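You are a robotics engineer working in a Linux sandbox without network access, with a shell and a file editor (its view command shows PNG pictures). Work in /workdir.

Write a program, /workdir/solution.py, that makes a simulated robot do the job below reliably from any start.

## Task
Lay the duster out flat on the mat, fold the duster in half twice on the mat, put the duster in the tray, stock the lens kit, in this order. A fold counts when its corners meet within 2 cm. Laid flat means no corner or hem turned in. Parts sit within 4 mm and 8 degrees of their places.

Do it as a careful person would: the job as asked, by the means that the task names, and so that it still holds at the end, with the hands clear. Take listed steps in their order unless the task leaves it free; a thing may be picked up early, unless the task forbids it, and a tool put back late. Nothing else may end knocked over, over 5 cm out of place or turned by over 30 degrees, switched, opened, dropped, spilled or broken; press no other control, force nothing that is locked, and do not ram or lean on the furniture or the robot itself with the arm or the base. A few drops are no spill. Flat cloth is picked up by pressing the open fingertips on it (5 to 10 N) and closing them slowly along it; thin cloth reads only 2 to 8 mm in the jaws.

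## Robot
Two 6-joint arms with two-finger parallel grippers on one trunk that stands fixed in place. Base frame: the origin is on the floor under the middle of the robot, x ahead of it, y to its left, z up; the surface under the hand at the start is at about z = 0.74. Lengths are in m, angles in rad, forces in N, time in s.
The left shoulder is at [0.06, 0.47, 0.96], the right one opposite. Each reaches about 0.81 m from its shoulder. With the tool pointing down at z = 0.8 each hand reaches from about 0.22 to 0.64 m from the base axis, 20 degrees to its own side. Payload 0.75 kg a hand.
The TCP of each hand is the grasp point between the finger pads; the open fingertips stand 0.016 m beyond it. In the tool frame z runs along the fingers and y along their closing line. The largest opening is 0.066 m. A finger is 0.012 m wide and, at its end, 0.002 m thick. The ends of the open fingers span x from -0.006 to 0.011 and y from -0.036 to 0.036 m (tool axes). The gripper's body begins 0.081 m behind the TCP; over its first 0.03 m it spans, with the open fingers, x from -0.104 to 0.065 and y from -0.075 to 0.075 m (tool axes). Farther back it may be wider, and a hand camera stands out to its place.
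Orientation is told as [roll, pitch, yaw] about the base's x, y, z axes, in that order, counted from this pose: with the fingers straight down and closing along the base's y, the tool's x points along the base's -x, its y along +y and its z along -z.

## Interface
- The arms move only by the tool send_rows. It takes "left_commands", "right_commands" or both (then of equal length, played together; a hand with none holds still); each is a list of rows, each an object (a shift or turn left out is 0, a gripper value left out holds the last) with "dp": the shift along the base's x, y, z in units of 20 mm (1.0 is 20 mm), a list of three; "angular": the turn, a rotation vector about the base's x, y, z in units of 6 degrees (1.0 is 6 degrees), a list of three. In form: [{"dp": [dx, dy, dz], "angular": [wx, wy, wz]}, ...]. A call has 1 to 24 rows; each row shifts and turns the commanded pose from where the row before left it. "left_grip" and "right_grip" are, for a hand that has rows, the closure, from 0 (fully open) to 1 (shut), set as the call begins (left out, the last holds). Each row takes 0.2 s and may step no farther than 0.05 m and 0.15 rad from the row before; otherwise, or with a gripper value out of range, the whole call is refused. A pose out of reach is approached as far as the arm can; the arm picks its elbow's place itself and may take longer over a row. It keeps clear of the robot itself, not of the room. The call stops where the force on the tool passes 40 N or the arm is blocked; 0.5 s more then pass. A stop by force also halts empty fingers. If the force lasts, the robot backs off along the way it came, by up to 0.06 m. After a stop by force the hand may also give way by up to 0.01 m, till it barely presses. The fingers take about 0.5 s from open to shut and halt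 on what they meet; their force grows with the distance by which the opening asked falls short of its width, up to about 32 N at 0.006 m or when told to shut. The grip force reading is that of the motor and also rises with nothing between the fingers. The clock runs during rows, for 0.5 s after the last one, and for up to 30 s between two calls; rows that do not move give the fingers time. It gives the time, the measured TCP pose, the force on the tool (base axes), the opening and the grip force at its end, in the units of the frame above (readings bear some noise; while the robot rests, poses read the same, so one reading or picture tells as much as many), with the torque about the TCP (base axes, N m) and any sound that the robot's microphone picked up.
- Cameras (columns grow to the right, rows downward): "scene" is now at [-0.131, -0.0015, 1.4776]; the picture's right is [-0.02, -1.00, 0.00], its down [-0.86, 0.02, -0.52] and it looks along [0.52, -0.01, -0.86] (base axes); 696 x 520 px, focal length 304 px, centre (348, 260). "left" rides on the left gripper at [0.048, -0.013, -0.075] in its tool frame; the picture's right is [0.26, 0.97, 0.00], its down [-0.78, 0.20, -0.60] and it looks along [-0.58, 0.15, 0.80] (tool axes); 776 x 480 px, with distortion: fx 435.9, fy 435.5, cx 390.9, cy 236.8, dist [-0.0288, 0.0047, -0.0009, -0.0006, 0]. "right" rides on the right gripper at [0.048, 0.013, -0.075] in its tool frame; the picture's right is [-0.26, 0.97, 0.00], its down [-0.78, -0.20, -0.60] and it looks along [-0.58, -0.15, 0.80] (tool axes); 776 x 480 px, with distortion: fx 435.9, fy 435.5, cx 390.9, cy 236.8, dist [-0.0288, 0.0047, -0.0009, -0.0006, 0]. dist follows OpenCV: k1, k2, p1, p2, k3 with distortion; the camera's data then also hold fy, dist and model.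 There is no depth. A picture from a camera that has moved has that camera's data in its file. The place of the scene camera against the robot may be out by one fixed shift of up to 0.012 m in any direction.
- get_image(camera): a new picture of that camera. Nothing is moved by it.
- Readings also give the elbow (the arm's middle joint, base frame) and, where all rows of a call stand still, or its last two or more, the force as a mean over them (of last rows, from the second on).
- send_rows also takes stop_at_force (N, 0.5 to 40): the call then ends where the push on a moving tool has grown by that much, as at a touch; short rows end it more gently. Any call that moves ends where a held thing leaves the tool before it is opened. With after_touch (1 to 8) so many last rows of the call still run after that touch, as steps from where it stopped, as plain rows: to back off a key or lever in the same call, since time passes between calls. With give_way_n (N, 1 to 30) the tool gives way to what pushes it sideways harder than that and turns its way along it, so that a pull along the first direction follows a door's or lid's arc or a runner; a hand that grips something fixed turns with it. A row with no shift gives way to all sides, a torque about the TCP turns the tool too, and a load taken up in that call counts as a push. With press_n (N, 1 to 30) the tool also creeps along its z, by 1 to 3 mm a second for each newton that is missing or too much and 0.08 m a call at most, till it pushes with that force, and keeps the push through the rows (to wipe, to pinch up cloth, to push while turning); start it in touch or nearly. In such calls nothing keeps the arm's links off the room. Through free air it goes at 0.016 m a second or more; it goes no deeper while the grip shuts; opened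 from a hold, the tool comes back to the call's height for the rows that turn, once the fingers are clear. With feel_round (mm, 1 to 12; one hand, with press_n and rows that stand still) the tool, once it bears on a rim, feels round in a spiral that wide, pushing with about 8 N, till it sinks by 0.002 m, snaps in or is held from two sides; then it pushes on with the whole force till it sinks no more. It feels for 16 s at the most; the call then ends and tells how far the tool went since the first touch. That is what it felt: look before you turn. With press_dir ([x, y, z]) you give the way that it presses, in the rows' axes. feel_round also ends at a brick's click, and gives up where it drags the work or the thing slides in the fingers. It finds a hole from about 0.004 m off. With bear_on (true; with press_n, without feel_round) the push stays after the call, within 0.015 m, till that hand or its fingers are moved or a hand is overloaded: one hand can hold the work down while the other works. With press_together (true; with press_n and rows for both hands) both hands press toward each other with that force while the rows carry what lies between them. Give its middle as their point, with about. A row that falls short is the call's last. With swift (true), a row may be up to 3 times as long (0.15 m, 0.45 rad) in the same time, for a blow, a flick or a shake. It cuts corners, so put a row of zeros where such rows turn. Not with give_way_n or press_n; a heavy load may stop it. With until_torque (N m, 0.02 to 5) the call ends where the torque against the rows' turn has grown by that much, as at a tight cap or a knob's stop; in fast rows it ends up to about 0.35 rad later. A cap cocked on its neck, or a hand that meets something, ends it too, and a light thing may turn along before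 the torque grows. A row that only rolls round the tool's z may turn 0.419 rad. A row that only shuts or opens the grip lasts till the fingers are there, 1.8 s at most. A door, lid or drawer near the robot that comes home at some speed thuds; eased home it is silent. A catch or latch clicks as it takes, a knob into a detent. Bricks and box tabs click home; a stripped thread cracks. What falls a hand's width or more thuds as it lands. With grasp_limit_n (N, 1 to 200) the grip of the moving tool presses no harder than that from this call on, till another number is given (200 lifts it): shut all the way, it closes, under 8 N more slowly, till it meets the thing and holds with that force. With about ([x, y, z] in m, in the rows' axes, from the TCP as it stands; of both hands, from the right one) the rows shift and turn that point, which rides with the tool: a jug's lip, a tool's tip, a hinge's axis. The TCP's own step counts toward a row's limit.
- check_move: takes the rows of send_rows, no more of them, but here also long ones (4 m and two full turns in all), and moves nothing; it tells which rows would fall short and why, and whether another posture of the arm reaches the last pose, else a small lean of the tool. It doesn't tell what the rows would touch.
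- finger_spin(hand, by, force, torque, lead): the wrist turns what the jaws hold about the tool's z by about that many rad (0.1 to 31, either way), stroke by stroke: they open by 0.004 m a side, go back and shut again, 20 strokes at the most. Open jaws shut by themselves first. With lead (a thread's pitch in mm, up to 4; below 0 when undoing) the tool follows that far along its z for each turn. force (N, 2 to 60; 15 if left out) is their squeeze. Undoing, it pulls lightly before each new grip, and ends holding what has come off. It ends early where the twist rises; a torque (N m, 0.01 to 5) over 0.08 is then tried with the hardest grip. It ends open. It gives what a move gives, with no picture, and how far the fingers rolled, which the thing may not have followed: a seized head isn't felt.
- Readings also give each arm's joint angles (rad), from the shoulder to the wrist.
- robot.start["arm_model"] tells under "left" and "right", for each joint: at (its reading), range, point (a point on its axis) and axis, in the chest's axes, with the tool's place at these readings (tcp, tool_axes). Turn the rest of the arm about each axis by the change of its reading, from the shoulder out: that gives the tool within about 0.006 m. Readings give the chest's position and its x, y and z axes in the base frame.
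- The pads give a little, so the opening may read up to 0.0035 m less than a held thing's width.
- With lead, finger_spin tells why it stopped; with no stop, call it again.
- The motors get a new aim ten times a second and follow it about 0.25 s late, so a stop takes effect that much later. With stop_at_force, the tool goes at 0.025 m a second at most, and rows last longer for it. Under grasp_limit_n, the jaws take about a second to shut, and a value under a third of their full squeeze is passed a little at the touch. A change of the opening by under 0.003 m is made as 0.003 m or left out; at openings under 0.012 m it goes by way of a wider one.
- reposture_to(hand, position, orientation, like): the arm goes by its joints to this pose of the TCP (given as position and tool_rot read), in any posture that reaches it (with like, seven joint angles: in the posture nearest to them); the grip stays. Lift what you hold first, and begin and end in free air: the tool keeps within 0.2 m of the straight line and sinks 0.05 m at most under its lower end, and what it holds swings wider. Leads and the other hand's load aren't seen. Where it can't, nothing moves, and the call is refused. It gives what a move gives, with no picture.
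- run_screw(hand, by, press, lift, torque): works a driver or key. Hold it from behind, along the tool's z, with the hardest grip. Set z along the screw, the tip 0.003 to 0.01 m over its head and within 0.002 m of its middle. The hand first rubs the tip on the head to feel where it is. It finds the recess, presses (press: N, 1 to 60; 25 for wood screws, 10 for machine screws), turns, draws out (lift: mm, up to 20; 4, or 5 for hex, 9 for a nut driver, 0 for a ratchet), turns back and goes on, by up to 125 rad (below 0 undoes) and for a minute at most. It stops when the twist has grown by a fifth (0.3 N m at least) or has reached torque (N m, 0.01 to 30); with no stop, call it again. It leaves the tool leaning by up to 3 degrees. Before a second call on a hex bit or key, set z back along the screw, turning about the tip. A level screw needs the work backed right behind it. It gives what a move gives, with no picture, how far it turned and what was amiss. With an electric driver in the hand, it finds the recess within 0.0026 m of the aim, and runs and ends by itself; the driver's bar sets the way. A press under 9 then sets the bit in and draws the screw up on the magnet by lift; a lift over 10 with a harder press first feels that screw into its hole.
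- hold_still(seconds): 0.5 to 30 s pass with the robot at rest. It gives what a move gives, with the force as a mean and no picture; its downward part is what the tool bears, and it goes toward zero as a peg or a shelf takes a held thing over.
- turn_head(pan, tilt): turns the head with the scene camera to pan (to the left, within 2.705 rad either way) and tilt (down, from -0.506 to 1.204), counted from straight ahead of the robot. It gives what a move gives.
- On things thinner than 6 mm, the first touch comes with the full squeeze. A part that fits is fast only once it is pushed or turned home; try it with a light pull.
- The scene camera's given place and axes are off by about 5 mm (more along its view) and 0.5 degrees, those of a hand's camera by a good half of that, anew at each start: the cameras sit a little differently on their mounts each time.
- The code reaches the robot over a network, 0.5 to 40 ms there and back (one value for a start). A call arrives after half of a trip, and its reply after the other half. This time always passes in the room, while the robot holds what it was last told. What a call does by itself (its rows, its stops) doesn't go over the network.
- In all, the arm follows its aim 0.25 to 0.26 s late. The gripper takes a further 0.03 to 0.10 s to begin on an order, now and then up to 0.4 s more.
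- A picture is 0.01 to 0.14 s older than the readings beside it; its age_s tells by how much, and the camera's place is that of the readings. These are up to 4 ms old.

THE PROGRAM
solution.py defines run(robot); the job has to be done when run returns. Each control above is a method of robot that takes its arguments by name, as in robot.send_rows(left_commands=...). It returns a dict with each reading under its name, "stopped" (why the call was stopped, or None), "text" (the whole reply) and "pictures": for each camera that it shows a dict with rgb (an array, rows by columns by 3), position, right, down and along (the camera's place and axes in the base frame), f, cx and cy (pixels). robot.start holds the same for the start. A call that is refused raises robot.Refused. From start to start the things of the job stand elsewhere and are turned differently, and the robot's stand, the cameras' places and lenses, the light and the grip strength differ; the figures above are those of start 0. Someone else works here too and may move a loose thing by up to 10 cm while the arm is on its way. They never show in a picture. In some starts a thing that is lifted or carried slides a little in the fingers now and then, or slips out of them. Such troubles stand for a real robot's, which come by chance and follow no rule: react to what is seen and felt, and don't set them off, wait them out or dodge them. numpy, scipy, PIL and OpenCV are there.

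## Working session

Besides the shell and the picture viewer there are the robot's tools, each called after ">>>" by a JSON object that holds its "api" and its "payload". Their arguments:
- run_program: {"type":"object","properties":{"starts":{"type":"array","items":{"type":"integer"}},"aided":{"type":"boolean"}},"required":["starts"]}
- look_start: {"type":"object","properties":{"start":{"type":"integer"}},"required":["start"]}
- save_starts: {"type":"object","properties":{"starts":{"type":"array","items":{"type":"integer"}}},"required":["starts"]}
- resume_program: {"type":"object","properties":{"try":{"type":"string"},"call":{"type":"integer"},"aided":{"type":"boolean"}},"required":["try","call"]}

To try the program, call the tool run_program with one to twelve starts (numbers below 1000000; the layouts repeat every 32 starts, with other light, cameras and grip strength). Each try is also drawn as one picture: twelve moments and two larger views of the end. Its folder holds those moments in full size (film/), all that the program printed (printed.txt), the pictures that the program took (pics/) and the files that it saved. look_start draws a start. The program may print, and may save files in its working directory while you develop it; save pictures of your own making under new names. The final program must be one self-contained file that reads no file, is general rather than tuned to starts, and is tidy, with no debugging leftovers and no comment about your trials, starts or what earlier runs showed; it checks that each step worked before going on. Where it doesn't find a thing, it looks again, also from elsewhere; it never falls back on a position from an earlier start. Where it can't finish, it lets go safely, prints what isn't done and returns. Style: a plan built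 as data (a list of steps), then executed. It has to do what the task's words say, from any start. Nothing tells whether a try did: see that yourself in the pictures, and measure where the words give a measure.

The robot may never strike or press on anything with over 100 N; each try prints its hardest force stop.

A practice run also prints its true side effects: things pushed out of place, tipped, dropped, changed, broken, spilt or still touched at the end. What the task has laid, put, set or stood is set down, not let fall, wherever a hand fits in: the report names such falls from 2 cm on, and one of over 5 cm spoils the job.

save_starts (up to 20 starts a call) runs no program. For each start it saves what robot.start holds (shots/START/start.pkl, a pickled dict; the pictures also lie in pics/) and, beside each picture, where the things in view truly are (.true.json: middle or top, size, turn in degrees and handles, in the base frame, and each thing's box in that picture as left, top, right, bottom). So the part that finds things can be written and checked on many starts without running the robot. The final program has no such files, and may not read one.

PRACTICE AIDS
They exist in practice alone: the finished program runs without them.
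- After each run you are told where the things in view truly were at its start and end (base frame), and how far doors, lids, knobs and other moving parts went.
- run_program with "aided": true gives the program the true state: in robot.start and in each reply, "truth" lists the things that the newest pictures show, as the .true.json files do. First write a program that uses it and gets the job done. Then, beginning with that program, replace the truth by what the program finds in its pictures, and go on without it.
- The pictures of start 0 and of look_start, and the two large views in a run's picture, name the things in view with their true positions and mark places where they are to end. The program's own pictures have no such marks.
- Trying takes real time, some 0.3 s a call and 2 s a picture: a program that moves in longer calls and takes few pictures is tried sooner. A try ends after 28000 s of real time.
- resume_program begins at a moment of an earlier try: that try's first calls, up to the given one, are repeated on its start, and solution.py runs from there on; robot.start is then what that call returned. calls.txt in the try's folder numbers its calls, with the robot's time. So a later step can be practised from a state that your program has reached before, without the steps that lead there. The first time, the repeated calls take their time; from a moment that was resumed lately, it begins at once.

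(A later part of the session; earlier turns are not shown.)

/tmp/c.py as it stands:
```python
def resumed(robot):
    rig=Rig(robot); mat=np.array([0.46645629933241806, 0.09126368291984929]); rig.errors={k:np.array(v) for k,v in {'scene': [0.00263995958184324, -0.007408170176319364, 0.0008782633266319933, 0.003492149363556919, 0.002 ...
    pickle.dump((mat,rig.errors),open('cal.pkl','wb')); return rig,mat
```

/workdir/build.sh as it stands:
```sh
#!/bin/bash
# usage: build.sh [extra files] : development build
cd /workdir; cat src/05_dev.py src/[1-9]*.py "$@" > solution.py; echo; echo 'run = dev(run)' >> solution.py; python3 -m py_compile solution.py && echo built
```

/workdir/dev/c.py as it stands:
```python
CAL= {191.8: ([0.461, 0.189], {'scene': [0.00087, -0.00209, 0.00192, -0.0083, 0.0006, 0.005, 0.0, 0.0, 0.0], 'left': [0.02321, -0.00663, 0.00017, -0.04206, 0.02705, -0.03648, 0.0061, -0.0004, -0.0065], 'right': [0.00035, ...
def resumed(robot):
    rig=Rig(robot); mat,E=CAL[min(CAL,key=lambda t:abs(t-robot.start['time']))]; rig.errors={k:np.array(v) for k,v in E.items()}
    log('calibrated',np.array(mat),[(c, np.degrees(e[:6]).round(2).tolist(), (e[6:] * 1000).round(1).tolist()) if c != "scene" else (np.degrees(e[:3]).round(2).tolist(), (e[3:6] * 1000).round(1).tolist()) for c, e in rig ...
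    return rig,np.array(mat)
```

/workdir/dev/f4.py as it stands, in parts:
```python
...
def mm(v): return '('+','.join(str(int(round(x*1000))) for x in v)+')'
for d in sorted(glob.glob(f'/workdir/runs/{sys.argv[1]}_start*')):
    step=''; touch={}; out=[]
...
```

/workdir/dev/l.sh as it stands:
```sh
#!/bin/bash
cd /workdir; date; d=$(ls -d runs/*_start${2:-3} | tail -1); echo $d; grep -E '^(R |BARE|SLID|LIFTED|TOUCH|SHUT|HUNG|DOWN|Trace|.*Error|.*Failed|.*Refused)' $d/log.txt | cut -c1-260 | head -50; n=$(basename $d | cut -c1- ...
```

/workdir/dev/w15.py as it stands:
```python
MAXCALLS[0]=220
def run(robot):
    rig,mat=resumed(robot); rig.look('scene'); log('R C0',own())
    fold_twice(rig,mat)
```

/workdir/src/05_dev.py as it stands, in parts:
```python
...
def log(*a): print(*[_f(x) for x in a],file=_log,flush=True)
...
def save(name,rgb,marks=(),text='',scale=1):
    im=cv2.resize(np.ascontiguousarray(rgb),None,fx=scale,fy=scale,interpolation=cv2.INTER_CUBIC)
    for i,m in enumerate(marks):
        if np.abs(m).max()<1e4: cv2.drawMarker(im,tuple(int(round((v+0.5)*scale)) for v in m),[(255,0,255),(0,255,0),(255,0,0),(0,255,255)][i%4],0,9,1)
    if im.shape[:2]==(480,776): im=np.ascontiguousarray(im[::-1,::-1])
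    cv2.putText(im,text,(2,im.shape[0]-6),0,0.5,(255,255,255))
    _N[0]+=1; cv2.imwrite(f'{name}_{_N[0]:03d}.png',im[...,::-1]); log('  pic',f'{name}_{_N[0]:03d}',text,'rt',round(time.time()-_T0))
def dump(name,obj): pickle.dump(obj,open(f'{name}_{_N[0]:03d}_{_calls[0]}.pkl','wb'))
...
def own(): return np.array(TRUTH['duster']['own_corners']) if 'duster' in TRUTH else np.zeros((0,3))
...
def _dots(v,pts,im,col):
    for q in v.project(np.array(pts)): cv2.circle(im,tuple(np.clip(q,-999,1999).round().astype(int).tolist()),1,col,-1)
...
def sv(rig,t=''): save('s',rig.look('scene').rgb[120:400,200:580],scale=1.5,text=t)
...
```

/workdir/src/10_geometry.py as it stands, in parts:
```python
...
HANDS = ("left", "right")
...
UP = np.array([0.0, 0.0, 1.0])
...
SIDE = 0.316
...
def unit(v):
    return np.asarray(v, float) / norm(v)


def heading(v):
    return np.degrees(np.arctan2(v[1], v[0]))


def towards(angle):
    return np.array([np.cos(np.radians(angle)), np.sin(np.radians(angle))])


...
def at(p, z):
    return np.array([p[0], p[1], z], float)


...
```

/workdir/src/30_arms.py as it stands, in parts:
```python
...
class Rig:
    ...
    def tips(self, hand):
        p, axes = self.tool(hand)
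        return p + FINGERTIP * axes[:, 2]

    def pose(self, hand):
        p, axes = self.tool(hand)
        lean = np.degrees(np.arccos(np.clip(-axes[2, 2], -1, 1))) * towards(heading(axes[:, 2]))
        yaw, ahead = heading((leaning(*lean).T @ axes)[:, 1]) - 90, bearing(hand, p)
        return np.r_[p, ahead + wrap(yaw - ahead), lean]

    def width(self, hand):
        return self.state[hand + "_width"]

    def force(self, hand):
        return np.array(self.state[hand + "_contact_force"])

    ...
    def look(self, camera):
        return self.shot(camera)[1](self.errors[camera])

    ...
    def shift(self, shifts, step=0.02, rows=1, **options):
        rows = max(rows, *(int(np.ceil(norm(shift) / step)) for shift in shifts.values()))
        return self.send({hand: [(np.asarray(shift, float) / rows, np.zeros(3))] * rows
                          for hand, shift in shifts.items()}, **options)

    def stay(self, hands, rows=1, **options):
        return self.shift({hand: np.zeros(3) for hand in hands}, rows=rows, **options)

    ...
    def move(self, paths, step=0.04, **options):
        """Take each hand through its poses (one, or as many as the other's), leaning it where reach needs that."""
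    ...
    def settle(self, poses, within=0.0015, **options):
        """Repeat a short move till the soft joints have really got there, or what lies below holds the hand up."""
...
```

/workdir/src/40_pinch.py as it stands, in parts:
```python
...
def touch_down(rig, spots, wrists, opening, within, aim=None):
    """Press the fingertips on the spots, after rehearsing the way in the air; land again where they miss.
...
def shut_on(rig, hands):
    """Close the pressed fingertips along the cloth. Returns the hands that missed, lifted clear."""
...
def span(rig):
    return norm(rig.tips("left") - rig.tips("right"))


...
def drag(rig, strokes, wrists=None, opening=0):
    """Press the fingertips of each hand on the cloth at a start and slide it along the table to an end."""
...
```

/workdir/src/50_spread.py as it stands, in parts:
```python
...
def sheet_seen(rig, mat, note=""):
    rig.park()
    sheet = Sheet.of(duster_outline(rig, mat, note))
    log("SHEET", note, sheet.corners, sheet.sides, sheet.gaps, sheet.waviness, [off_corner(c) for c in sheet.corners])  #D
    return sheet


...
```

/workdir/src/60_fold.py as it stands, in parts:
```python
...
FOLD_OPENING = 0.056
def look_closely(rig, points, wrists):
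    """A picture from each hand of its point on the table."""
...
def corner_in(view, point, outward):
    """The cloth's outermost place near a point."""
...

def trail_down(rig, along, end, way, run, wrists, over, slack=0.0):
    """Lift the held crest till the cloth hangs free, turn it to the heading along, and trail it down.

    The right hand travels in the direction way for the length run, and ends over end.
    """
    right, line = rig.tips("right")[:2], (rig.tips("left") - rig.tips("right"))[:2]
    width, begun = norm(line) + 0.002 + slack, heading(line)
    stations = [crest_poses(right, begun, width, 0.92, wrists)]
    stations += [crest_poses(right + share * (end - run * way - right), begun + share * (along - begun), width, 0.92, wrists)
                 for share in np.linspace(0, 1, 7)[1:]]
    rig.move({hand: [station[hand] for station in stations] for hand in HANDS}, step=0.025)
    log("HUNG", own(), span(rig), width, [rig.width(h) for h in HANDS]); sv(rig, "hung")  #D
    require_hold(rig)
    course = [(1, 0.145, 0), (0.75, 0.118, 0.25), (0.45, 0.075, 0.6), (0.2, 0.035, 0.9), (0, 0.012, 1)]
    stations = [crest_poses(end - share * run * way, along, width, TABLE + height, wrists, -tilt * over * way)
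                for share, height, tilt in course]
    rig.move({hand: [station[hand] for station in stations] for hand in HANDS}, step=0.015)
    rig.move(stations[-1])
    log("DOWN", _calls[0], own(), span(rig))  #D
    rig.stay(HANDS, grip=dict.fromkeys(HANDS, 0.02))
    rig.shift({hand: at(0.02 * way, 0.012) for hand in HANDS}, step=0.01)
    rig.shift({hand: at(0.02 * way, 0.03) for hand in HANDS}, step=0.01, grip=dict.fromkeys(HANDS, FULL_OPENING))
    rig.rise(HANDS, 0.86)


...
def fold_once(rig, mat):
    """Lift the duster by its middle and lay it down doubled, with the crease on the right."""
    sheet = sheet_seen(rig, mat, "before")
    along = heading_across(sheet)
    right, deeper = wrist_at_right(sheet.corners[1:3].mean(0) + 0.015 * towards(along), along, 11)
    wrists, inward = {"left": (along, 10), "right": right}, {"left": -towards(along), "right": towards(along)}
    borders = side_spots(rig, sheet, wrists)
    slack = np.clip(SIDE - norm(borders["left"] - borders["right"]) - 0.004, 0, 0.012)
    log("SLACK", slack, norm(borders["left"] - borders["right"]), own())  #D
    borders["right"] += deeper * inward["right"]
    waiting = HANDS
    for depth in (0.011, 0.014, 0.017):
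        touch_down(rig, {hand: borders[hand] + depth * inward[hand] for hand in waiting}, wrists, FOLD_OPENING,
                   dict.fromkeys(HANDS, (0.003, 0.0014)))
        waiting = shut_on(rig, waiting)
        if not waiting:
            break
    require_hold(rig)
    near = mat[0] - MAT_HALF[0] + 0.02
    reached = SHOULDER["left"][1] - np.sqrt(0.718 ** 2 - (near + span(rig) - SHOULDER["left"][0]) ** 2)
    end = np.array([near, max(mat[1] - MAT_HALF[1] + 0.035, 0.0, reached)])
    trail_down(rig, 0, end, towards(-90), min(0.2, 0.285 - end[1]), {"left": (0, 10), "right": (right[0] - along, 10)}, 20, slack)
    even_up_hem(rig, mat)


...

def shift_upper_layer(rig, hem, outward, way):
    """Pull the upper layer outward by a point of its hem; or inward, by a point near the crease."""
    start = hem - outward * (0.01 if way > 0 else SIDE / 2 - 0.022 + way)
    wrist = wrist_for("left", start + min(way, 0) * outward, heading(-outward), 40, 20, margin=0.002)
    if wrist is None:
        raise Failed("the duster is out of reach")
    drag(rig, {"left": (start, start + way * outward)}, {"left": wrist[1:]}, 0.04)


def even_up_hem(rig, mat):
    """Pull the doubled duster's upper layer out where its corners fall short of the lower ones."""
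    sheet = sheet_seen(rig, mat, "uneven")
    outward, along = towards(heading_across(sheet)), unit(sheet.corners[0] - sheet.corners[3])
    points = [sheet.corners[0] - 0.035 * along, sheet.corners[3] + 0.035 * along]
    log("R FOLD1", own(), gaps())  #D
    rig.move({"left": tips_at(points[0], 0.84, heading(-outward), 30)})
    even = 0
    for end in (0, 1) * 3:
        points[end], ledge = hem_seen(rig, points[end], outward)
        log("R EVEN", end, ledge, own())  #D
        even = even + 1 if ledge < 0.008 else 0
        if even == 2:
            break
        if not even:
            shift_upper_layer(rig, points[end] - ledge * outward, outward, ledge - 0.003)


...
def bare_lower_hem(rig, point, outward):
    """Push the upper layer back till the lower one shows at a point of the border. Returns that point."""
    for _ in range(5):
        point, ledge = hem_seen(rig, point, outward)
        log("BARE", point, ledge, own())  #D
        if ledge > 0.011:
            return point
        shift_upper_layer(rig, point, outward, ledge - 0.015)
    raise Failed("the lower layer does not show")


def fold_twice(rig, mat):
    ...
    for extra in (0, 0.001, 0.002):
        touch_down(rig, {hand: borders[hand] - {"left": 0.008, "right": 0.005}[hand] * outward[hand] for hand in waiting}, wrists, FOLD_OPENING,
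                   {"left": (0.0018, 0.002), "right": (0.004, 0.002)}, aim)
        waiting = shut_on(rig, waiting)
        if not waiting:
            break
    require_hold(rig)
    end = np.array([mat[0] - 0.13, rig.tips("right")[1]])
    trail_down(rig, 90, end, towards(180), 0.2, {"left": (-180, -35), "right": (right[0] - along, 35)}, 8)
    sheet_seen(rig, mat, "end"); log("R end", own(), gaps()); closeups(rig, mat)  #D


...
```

```bash
cd /workdir; cat dev/w6.py; cat > dev/v1.py <<'EOF'
MAXCALLS[0]=220
def rel(c0): return ((own()-c0)*1000).round().astype(int).tolist()[2:]
def big(rig,h,text):
    v=rig.look(h); im=v.rgb.copy(); _dots(v,own(),im,(255,0,0)); save('c',im,text=text); return v
def run(robot):
    rig,mat=resumed(robot); sheet=sheet_seen(rig,mat,'once'); log('R C0',own()); c0=own()
    point=sheet.corners[3]; inward=unit(sum(unit(sheet.corners[(3+step)%4]-point) for step in (-1,1))); yaw=heading(inward)
    for push,tilt,depth,opening in [(0.016,20,0.026,0.044),(0.0,20,0.026,0.044),(0.0,-15,0.02,0.056),(0.016,20,0.026,0.044)]:
        W={'left':(yaw,tilt)}
        v=look_closely(rig,{'left':point},{'left':(yaw,20)})['left']; corner=corner_in(v,point,-inward); big(rig,'left','before')
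        if push:
            drag(rig,{'left':(corner+0.018*inward,corner+(0.018+push)*inward)},{'left':(yaw,20)},0.0); big(rig,'left','pushed'); log('R pushed',rel(c0))
        touch_down(rig,{'left':corner+depth*inward},W,opening,{'left':(0.002,0.002)}); big(rig,'left','down')
        shut_on(rig,['left']); log('R shut',rel(c0),rig.width('left'))
        home=rig.pose('left'); up=home+np.r_[0.02,0,0.06,0,0,0]
        rig.move({'left':up},step=0.015); rig.stay(['left']); big(rig,'left','up'); log('R up',rel(c0),rig.width('left'))
        rig.settle({'left':home+np.r_[0.004*UP,0,0,0]},0.002); log('R back',rel(c0))
        rig.stay(['left'],grip={'left':0.05}); rig.shift({'left':at(-0.005*inward,0.05)},step=0.01); big(rig,'left','free'); log('R free',rel(c0))
EOF
./build.sh /tmp/c.py dev/v1.py
```

```text
MAXCALLS[0]=120
def rel(c0): return ((own()-c0)*1000).round().astype(int).tolist()
def trial(rig,sheet,depth,w,tilt,force):
    h='left'; point=sheet.corners[3]; inward=unit(sum(unit(sheet.corners[i]-point) for i in (0,2))); W={h:(heading(inward),tilt)}; name=f'd{depth} w{w} t{tilt} f{force}'
    corner=corner_in(look_closely(rig,{h:point},W)[h],point,-inward)
    touch_down(rig,{h:corner+depth*inward},W,w,0.002); press_level(rig,[h]); P=dict(PRESS,press_n=force)
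    hp(rig,h,name); c0=own(); log('R',name,c0,'roll',roll_of(rig,h),rig.tips(h),rig.force(h))
    rig.stay([h],grip={h:0},grasp_limit_n=30,**P); rig.stay([h],**P); hp(rig,h,'shut'); log('R shut',rel(c0),rig.width(h),roll_of(rig,h),rig.tips(h))
    rig.shift({h:at(0.01*inward,0.03)},grasp_limit_n=200); hp(rig,h,'lift'); log('R lift',rel(c0),rig.width(h))
    rig.shift({h:at(-0.012*inward,-0.02)}); rig.stay([h],grip={h:0.05}); rig.shift({h:0.03*UP}); hp(rig,h,'free'); log('R free',rel(c0))
def run(robot):
    rig,mat=resumed(robot); sheet=sheet_seen(rig,mat,'once'); log('R C0',own())
    trial(rig,sheet,0.018,0.048,-5,10)
    trial(rig,sheet,0.014,0.04,-5,10)
    trial(rig,sheet,0.018,0.048,-5,7)

built
```

>>> {"api": "resume_program", "payload": {"try": "072_start3", "call": 160, "aided": true}}

```text
start 3: the program ran to its end; ended at 332 s after 111 calls; force stops 0; side effects: none; picture: runs/099_start3/film.png
truly, at the start (base frame, m): duster middle [0.411, 0.043, 0.76], its own corners [[0.383, 0.104, 0.741], [0.418, 0.064, 0.759], [0.461, -0.078, 0.742], [0.361, 0.016, 0.746]], 20% lying open; mat top [0.463, 0.089, 0.741], turned -90.0 degrees; tray top [0.403, -0.236, 0.744], turned -90.0 degrees; lens spray bottle middle [0.622, -0.447, 0.788], turned 27.0 degrees; lens brush middle [0.629, -0.357, 0.79], turned -71.0 degrees; air blower middle [0.317, -0.422, 0.79], turned -60.0 degrees; swab tube middle [0.501, -0.386, 0.78], turned 1.0 degrees; tray middle [0.435, -0.236, 0.752], turned -90.0 degrees
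truly, at the end (base frame, m): duster middle [0.423, 0.07, 0.746], its own corners [[0.569, 0.152, 0.742], [0.549, 0.158, 0.741], [0.304, 0.15, 0.745], [0.27, 0.113, 0.741]], 45% lying open; tray top [0.403, -0.236, 0.744], turned -90.0 degrees; lens spray bottle middle [0.622, -0.447, 0.788], turned 27.0 degrees; lens brush middle [0.629, -0.357, 0.79], turned -71.0 degrees; air blower middle [0.317, -0.422, 0.79], turned -60.0 degrees; swab tube middle [0.501, -0.386, 0.78], turned 1.0 degrees; thumb nut middle [0.348, 0.434, 0.747], turned -90.0 degrees; tray middle [0.435, -0.236, 0.752], turned -90.0 degrees; thumb nut middle [0.383, 0.499, 0.747], turned -90.0 degrees; clamp bar middle [0.538, 0.439, 0.744], turned 0.0 degrees
```

```bash
cd /workdir; d=$(ls -d runs/*_start3 | tail -1); grep -E '^(R |SLID|LIFTED|Trace|.*Error|.*Failed|.*Refused)' $d/log.txt | cut -c1-200; python3 dev/m.py $(basename $d | cut -c1-3)_3 5 388 c
```

```text
R C0 [[0.596, 0.139, 0.743], [0.588, 0.139, 0.743], [0.281, 0.137, 0.744], [0.278, 0.136, 0.744]]
SLID [[[11.211, -11.415], [10.662, -12.656], [14.434, -13.123]]]
LIFTED [[6.633, -8.604, 41.566]]
R pushed [[3, -7, -1], [1, 0, 1]]
R shut [[4, -8, 25], [1, 0, 2]] 0.0022
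R up [[21, -8, 82], [1, 0, 1]] 0.0022
R back [[5, -8, 30], [1, 0, 2]]
R free [[-4, -15, 22], [1, 0, 2]]
R shut [[-4, -2, 21], [0, 0, 2]] 0.0019
R up [[11, -2, 77], [0, 0, 1]] 0.0019
R back [[-3, -2, 25], [0, 0, 1]]
R free [[-9, -15, 24], [0, 0, 2]]
R shut [[-3, -7, 43], [-1, 3, 0]] 0.0016
R up [[25, -14, 108], [17, 3, 59]] 0.0016
R back [[-6, -5, 47], [-1, 3, 4]]
R free [[28, 16, -1], [-9, -12, -3]]
SLID [[[11.211, -11.415], [10.106, -12.695], [14.243, -12.155]]]
LIFTED [[6.345, -8.71, 39.564]]
R pushed [[27, 14, -2], [-7, -28, -3]]
R shut [[21, 13, 2], [2, -16, -1]] 0.0018
R up [[32, 7, 32], [17, -18, 56]] 0.0018
R back [[24, 7, -1], [3, -17, 3]]
R free [[23, 13, 1], [-8, -23, -3]]
(1940, 960)
```

View /workdir/pics/a.png

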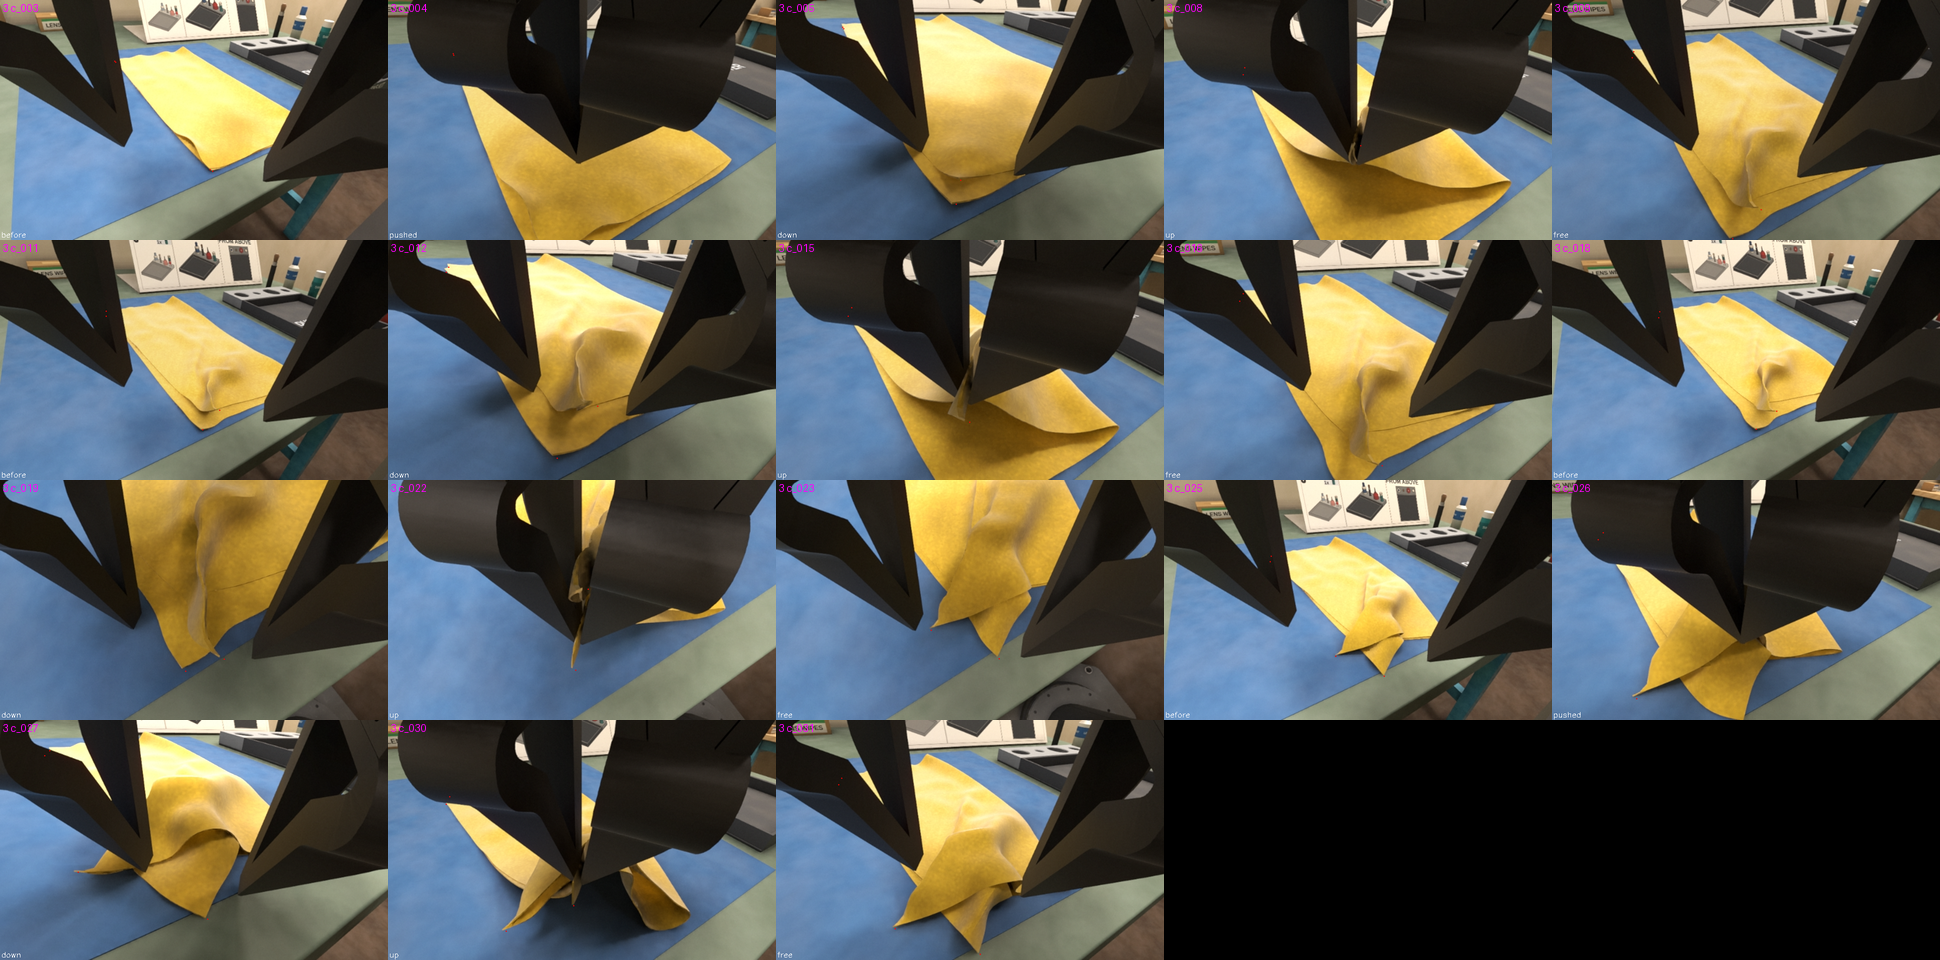

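```bash
cd /workdir; cat > dev/f5.py <<'EOF'
import sys,glob,re,ast,numpy as np,cv2
tiles=[]
for d in sorted(glob.glob(f'/workdir/runs/{sys.argv[1]}_start*')):
    step=''; tips={}
    for l in open(d+'/log.txt'):
        w=l.split()
        if l.startswith('STEP'): step=l
        if 'again' not in step: continue
        if l.startswith('WRIST'): wr=l.strip().split('] ')[1]
        if l.startswith('SHUT'): tips[w[2]]=np.array(ast.literal_eval(re.search(r'\[[^\[\]]*\]',l).group(0)))
        if l.startswith('HUNG'): hung=l.split(']] ')[1].strip()
        if l.startswith('DOWN'): down=l.split(']] ')[1].strip()
        if ' hung ' in l: pic=w[1]
        if l.startswith('R end'):
            m=l.split('[[')[2].split(']')[0].split(',')[-1]
            print(d.split('start')[1],m,'pinch span %.0f'%(np.linalg.norm((tips['left']-tips['right'])[:2])*1000),'hung',hung,'down',down,wr)
            im=cv2.imread(f'{d}/{pic}.png'); h=im.shape[0]; im=cv2.resize(im[40:260,150:390],None,fx=1.6,fy=1.6,interpolation=cv2.INTER_CUBIC); cv2.putText(im,d.split('start')[1]+m,(2,14),0,0.6,(255,0,255),2); tiles.append(im)
n=4; tiles+=[np.zeros_like(tiles[0])]*(-len(tiles)%n)
cv2.imwrite('/workdir/pics/a.png',np.vstack([np.hstack(tiles[i:i+n]) for i in range(0,len(tiles),n)]))
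EOF
python3 dev/f5.py 097
```

```text
3  19.0 pinch span 123 hung 0.1119 0.1256 [0.0021, 0.0017] down 0.1162 91.7577 [13.8255, 91.7577, 32]
37  17.0 pinch span 124 hung 0.1132 0.1261 [0.0022, 0.002] down 0.1138 89.7785 [13.3703, 89.7785, 32]
37  34.0 pinch span 110 hung 0.0994 0.1117 [0.0022, 0.002] down 0.1005 90.5339 [13.4577, 90.5339, 32]
39  19.0 pinch span 120 hung 0.1076 0.1225 [0.0016, 0.002] down 0.1138 88.931 [13.492, 88.931, 32]
39  36.0 pinch span 105 hung 0.0927 0.1073 [0.0022, 0.0018] down 0.1003 87.3225 [13.3038, 87.3225, 32]
43  42.0 pinch span 101 hung 0.0912 0.1036 [0.0026, 0.0021] down 0.0923 91.876 [13.7357, 91.876, 32]
44  14.0 pinch span 130 hung 0.1185 0.1315 [0.0026, 0.0022] down 0.1202 90.418 [13.7082, 90.418, 32]
44  16.0 pinch span 130 hung 0.117 0.1319 [0.0033, 0.0022] down 0.1233 90.2737 [13.6936, 90.2737, 32]
45  30.0 pinch span 122 hung 0.1102 0.1249 [0.0022, 0.0025] down 0.1145 89.2832 [13.4424, 89.2832, 32]
48  72.0 pinch span 125 hung 0.1124 0.1275 [0.0015, 0.0022] down 0.1176 90.8976 [13.6051, 90.8976, 32]
6  75.0 pinch span 122 hung 0.111 0.1235 [0.002, 0.002] down 0.1147 91.0154 [13.5374, 91.0154, 32]
```

View /workdir/pics/a.png

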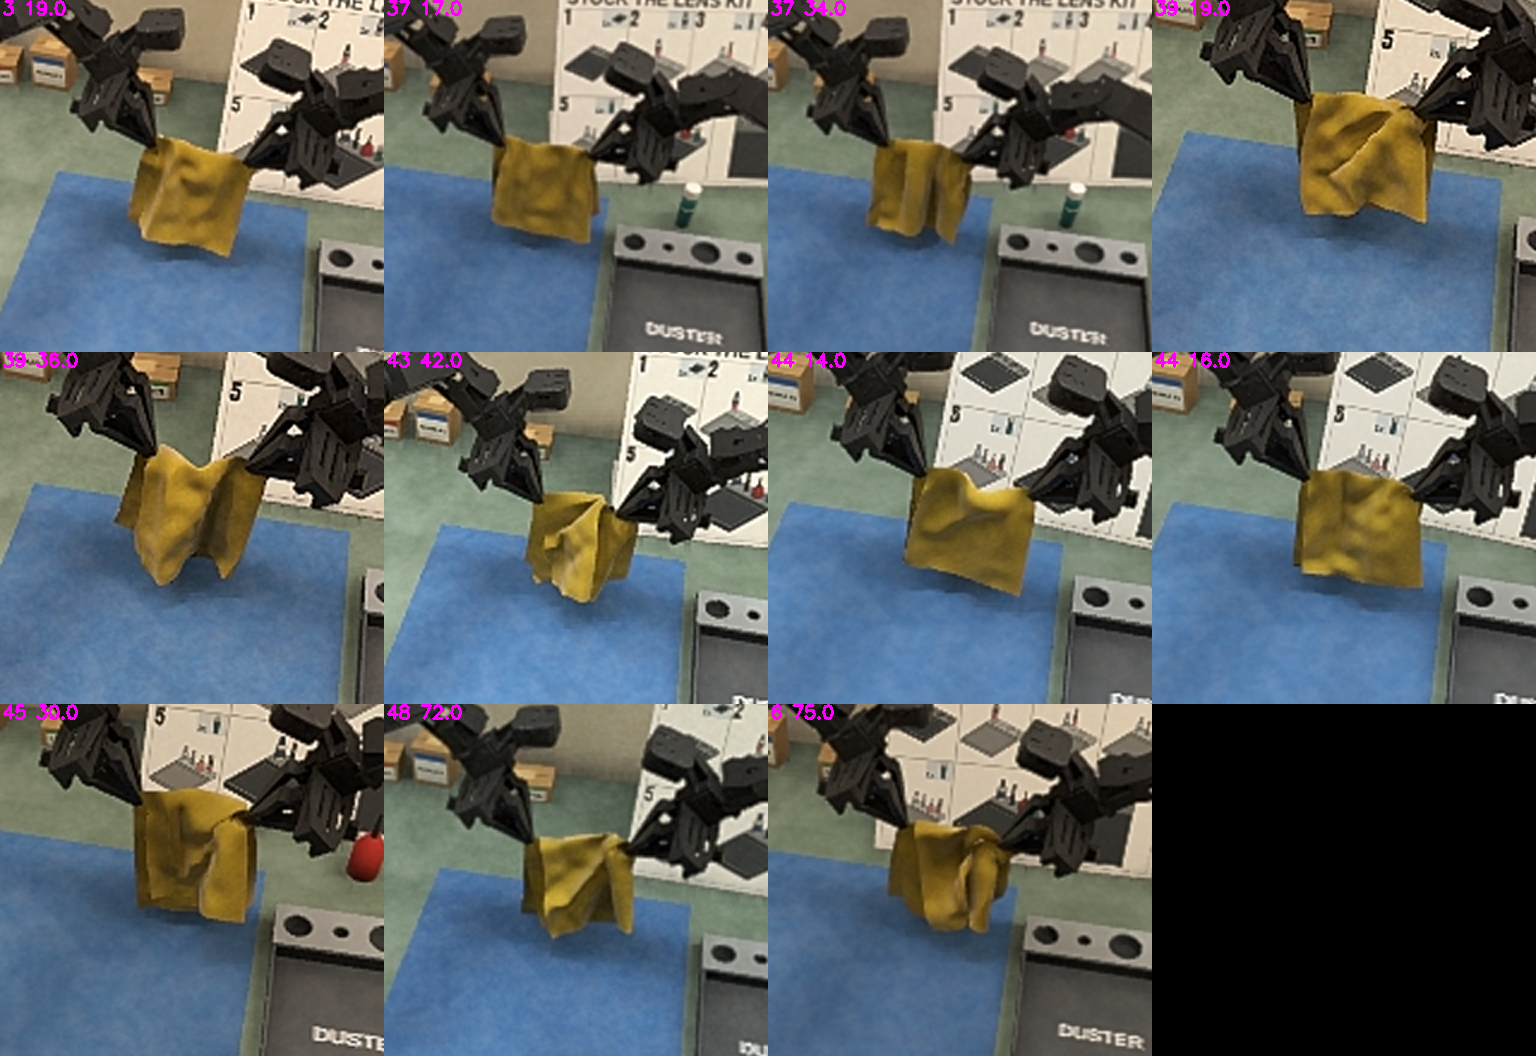

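```bash
cd /workdir; python3 - <<'EOF'
p='src/60_fold.py'; s=open(p).read()
a=s.index('def shift_upper_layer('); b=s.index('def even_up_hem')
s=s[:a]+'''def shift_upper_layer(rig, spot, outward, way):
    drag(rig, {"left": (spot, spot + way * outward)}, {"left": (heading(-outward), 25)}, FOLD_OPENING)


'''+s[b:]
s=s.replace("shift_upper_layer(rig, points[end] - ledge * outward, outward, ledge - 0.003)","shift_upper_layer(rig, points[end] - (ledge + 0.01) * outward, outward, ledge - 0.003)")
s=s.replace("shift_upper_layer(rig, point, outward, ledge - 0.015)","shift_upper_layer(rig, point - (ledge + 0.01) * outward, outward, ledge - 0.018)")
s=s.replace("if ledge > 0.011:","if ledge > 0.012:")
s=s.replace("def trail_down(rig, along, end, way, run, wrists, over, slack=0.0):","def trail_down(rig, along, width, end, way, run, wrists, over):")
s=s.replace('''    right, line = rig.tips("right")[:2], (rig.tips("left") - rig.tips("right"))[:2]
    width, begun = norm(line) + 0.002 + slack, heading(line)
''','''    right, begun = rig.tips("right")[:2], heading(rig.tips("left") - rig.tips("right"))
''')
s=s.replace('''    log("HUNG", own(), span(rig), width, [rig.width(h) for h in HANDS]); sv(rig, "hung")  #D
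''','''    rig.settle(stations[-1], 0.003)
    log("HUNG", own(), span(rig), width, [rig.width(h) for h in HANDS], [rig.force(h) for h in HANDS]); sv(rig, "hung"); view = rig.look("scene"); dump("hung", (view.rgb, view.position, view.axes, view.lens, view.distortion, rig.tips("left"), rig.tips("right"), own()))  #D
''')
s=s.replace('''trail_down(rig, 0, end, towards(-90), min(0.2, 0.285 - end[1]), {"left": (0, 10), "right": (right[0] - along, 10)}, 20, slack)''','''trail_down(rig, 0, span(rig) + 0.002 + slack, end, towards(-90), min(0.2, 0.285 - end[1]),
               {"left": (0, 10), "right": (right[0] - along, 10)}, 20)''')
s=s.replace('''trail_down(rig, 90, end, towards(180)''','''trail_down(rig, 90, SIDE / 2 - 0.012 - deeper, end, towards(180)''')
open(p,'w').write(s)
EOF
./build.sh /tmp/c.py dev/w15.py; sed -i 's/grep -E .*\$d\/log.txt/grep -E "^(R |BARE|SLID|LIFTED|TOUCH|SHUT|HUNG|DOWN|Trace|.*Error|.*Failed|.*Refused)" $d\/log.txt/' dev/l.sh; awk '/STEP fold the duster again/{f=1} f' runs/097_start43/log.txt | grep -E '^(TOUCH|SHUT|CLOSED|BARE|  pic h|  > )' | tail -32 | cut -c1-230 | head -26
```

```text
built
  > 521 674.6 l [0.432, 0.15, 0.759] [10, 0, 2] F[-0.2, 0.4, 2.9] w0.0494/0.2 stopped in row 2 (left hand): the held thing left the tool; the commanded pose is now the measured o 
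  > 522 675.5 l [0.435, 0.148, 0.759] [10, 0, 2] F[-2.1, 0.9, 8.3] w0.0502/1.5  
  > 523 676.5 l [0.435, 0.148, 0.759] [10, 1, 2] F[-5.2, 2.8, 13.2] w0.0504/2.4  
  > 524 677.4 l [0.435, 0.148, 0.759] [10, 1, 2] F[-4.9, 3.3, 14.8] w0.0504/1.8  
  > 525 678.3 l [0.435, 0.147, 0.759] [10, 1, 2] F[-6.3, 5.6, 14.5] w0.0499/0.4  
  > 526 679.3 l [0.435, 0.147, 0.759] [10, 1, 2] F[-5.8, 4.3, 14.7] w0.0499/0.2  
  > 527 681.6 l [0.436, 0.153, 0.76] [10, 0, 3] F[-1.0, 1.5, 7.4] w0.0021/25.5  
  > 528 682.8 l [0.429, 0.153, 0.8] [10, -1, 3] F[0.6, 0.0, -1.9] w0.0018/24.5  
  > 529 686.9 l [0.425, 0.192, 1.186] [87, 28, -18] F[0.7, 0.6, -1.0] w0.0018/25.1 r [0.419, -0.037, 1.167] [87, 26, 31] F[0.7, 0.0, -0.8] w0.0016/25.0  
  > 530 687.7 l [0.416, 0.205, 1.192] [88, 29, -21] F[2.2, -2.9, 1.8] w0.0018/25.5 r [0.415, -0.047, 1.194] [87, 29, 34] F[2.3, 4.0, 2.0] w0.0016/24.5  
  > 531 689.7 l [0.408, 0.212, 1.191] [86, 28, -23] F[-0.2, -1.6, -0.4] w0.0018/25.6 r [0.404, -0.054, 1.195] [89, 27, 35] F[-1.6, -0.8, -2.2] w0.0016/25.3 stopped in row 6 (right hand): the force on the tool changed by as much as
  > 532 690.9 l [0.408, 0.212, 1.19] [86, 28, -23] F[-1.4, -0.4, -1.8] w0.0018/24.7 r [0.403, -0.053, 1.19] [89, 27, 35] F[0.3, 0.7, -0.2] w0.0016/25.1 stopped in row 3 (right hand): the force on the tool changed by as much as was
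  > 534 692.1 r [0.403, -0.053, 1.19] [89, 27, 35] F[0.0, -0.8, -0.6] w0.066/0.0  
  > 535 692.9 r [0.403, -0.053, 1.191] [89, 27, 35] F[-0.5, 0.0, 0.1] w0.066/0.1  
  > 536 696.0 r [0.249, -0.33, 1.061] [31, 10, 4] F[1.1, 1.5, 1.3] w0.066/0.0  
  > 537 698.9 l [0.386, 0.092, 1.4] [41, 51, -61] F[-1.4, 2.9, -3.1] w0.0018/24.6  
  > 538 701.0 l [0.386, 0.091, 1.402] [41, 51, -61] F[-0.4, 1.1, -1.5] w0.0018/24.7  
  > 540 705.3 r [0.396, -0.164, 1.097] [87, 0, 89] F[-2.0, -0.8, -0.4] w0.066/0.0  
  > 542 706.3 r [0.441, -0.098, 1.107] [91, -1, 90] F[-2.1, -1.3, 0.1] w0.066/0.1  
  > 544 707.3 r [0.403, -0.097, 1.102] [89, 0, 90] F[2.8, 1.4, -0.8] w0.066/0.0  
  > 546 708.6 r [0.409, -0.067, 1.146] [90, 1, 90] F[-2.7, -1.1, 0.2] w0.066/0.0  
  > 547 709.3 r [0.413, -0.063, 1.144] [90, 0, 90] F[-2.5, -1.8, -0.3] w0.066/0.0  
  > 548 710.9 r [0.411, 0.002, 1.142] [91, -1, 90] F[-3.0, -1.9, -0.3] w0.066/0.1  
  > 549 712.0 r [0.412, 0.002, 1.143] [90, 0, 90] F[-0.5, -0.1, -0.3] w0.0/19.3  
  > 550 712.9 r [0.412, 0.002, 1.143] [90, 0, 90] F[-1.7, 0.1, 0.6] w0.0/19.9  
  pic h_125 r air w0.0 (1, 31) rt 1587
```

>>> {"api": "resume_program", "payload": {"try": "072_start3", "call": 160, "aided": true}}

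```text
start 3: the program ran to its end; ended at 325 s after 105 calls; force stops 0; side effects: none; picture: runs/100_start3/film.png
truly, at the start (base frame, m): duster middle [0.411, 0.043, 0.76], its own corners [[0.383, 0.104, 0.741], [0.418, 0.064, 0.759], [0.461, -0.078, 0.742], [0.361, 0.016, 0.746]], 20% lying open; mat top [0.463, 0.089, 0.741], turned -90.0 degrees; tray top [0.403, -0.236, 0.744], turned -90.0 degrees; lens spray bottle middle [0.622, -0.447, 0.788], turned 27.0 degrees; lens brush middle [0.629, -0.357, 0.79], turned -71.0 degrees; air blower middle [0.317, -0.422, 0.79], turned -60.0 degrees; swab tube middle [0.501, -0.386, 0.78], turned 1.0 degrees; tray middle [0.435, -0.236, 0.752], turned -90.0 degrees
truly, at the end (base frame, m): duster middle [0.416, 0.044, 0.749], its own corners [[0.496, 0.118, 0.743], [0.5, 0.1, 0.745], [0.49, 0.094, 0.741], [0.517, 0.088, 0.741]], 26% lying open; mat top [0.463, 0.089, 0.741], turned -90.0 degrees; tray top [0.403, -0.236, 0.744], turned -90.0 degrees; lens spray bottle middle [0.622, -0.447, 0.788], turned 27.0 degrees; lens brush middle [0.629, -0.357, 0.79], turned -71.0 degrees; air blower middle [0.317, -0.422, 0.79], turned -60.0 degrees; swab tube middle [0.501, -0.386, 0.78], turned 1.0 degrees; clamp bar middle [0.538, 0.439, 0.744], turned 0.0 degrees; thumb nut middle [0.423, 0.434, 0.747], turned -90.0 degrees; lens wipe carton middle [0.883, 0.199, 0.757], turned -87.0 degrees; thumb nut middle [0.348, 0.434, 0.747], turned -90.0 degrees; leaflet middle [0.769, -0.169, 0.873], turned -90.0 degrees; ferrule carton middle [0.888, 0.359, 0.777], turned -95.0 degrees; tray middle [0.435, -0.236, 0.752], turned -90.0 degrees; backup battery middle [0.573, 0.544, 0.761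], turned -86.0 degrees; thumb nut middle [0.383, 0.499, 0.747], turned -90.0 degrees
```

```bash
cd /workdir; dev/l.sh
```

```text
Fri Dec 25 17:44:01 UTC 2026
runs/100_start3
R C0 [[0.596, 0.139, 0.743], [0.588, 0.139, 0.743], [0.281, 0.137, 0.744], [0.278, 0.136, 0.744]]
BARE [0.44, 0.145] 0.0 [[0.596, 0.139, 0.743], [0.588, 0.139, 0.743], [0.281, 0.137, 0.744], [0.278, 0.136, 0.744]]
SLID [[[0.188, -17.999], [3.599, -17.812], [-6.324, -24.74]]]
LIFTED [[-3.172, -14.02, 33.281]]
BARE [0.44, 0.144] 0.0114 [[0.596, 0.139, 0.743], [0.585, 0.136, 0.743], [0.29, 0.139, 0.743], [0.279, 0.136, 0.745]]
SLID [[[0.069, -6.6], [2.34, -4.688], [-2.296, -9.381]]]
LIFTED [[-5.345, -0.991, 33.23]]
BARE [0.44, 0.144] 0.0133 [[0.596, 0.139, 0.743], [0.583, 0.136, 0.743], [0.292, 0.14, 0.743], [0.279, 0.136, 0.745]]
TOUCH ['left', [-2.0, 3.3], [0.3, 0.3, -0.2], [-6.6, 5.0, 11.1]] ['right', [-1.4, -13.5], [-0.5, 0.2, 0.2], [-3.8, -5.8, 10.3]]
TOUCH ['left', [-1.2, 3.1], [0.1, 0.0, 0.1], [-5.0, 3.4, 8.3]] ['right', [1.7, -6.0], [-0.1, 0.1, -0.5], [-3.0, -3.5, 8.5]]
TOUCH ['left', [0.1, 0.8], [-0.1, 0.0, 0.1], [-5.7, 4.3, 8.4]] ['right', [-2.1, 0.4], [-0.1, 0.3, 0.2], [-2.6, -4.4, 9.8]]
SHUT 59 left 0.0 19.6 [0.442, 0.136, 0.747] -0.2 [[0.586, 0.141, 0.742], [0.569, 0.134, 0.743], [0.295, 0.125, 0.742], [0.279, 0.122, 0.746]]
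SHUT 60 right 0.0041 32.5 [0.442, -0.001, 0.752] 2.7 [[0.586, 0.141, 0.742], [0.569, 0.134, 0.743], [0.295, 0.125, 0.742], [0.279, 0.122, 0.746]]
TOUCH ['left', [0.3, -6.8], [0.2, -0.0, 0.2], [-5.7, 3.5, 8.9]]
TOUCH ['left', [-2.9, -2.0], [0.1, 0.1, -0.4], [-4.1, 3.1, 8.2]]
TOUCH ['left', [0.9, 2.8], [0.1, 0.2, 0.3], [-5.2, 4.0, 9.1]]
TOUCH ['left', [0.3, -0.6], [-0.0, 0.1, -0.1], [-5.2, 3.7, 7.9]]
SHUT 80 left 0.0033 4.2 [0.442, 0.129, 0.747] -0.5 [[0.567, 0.144, 0.746], [0.557, 0.138, 0.744], [0.306, 0.132, 0.742], [0.286, 0.127, 0.746]]
HUNG [[0.538, 0.153, 0.79], [0.544, 0.144, 0.794], [0.529, 0.132, 0.785], [0.529, 0.132, 0.76]] 0.132 0.146 [0.0032, 0.0017] [[-2.3, -1.2, 0.3], [3.1, 3.9, -1.8]]
DOWN 90 [[0.496, 0.118, 0.743], [0.5, 0.099, 0.744], [0.49, 0.094, 0.741], [0.517, 0.088, 0.741]] 0.1361
R end [[0.496, 0.118, 0.743], [0.5, 0.1, 0.745], [0.49, 0.094, 0.741], [0.517, 0.088, 0.741]] [[21.0, 28.0, 37.0], 0.26, 0.77]
(1920, 1405)
```

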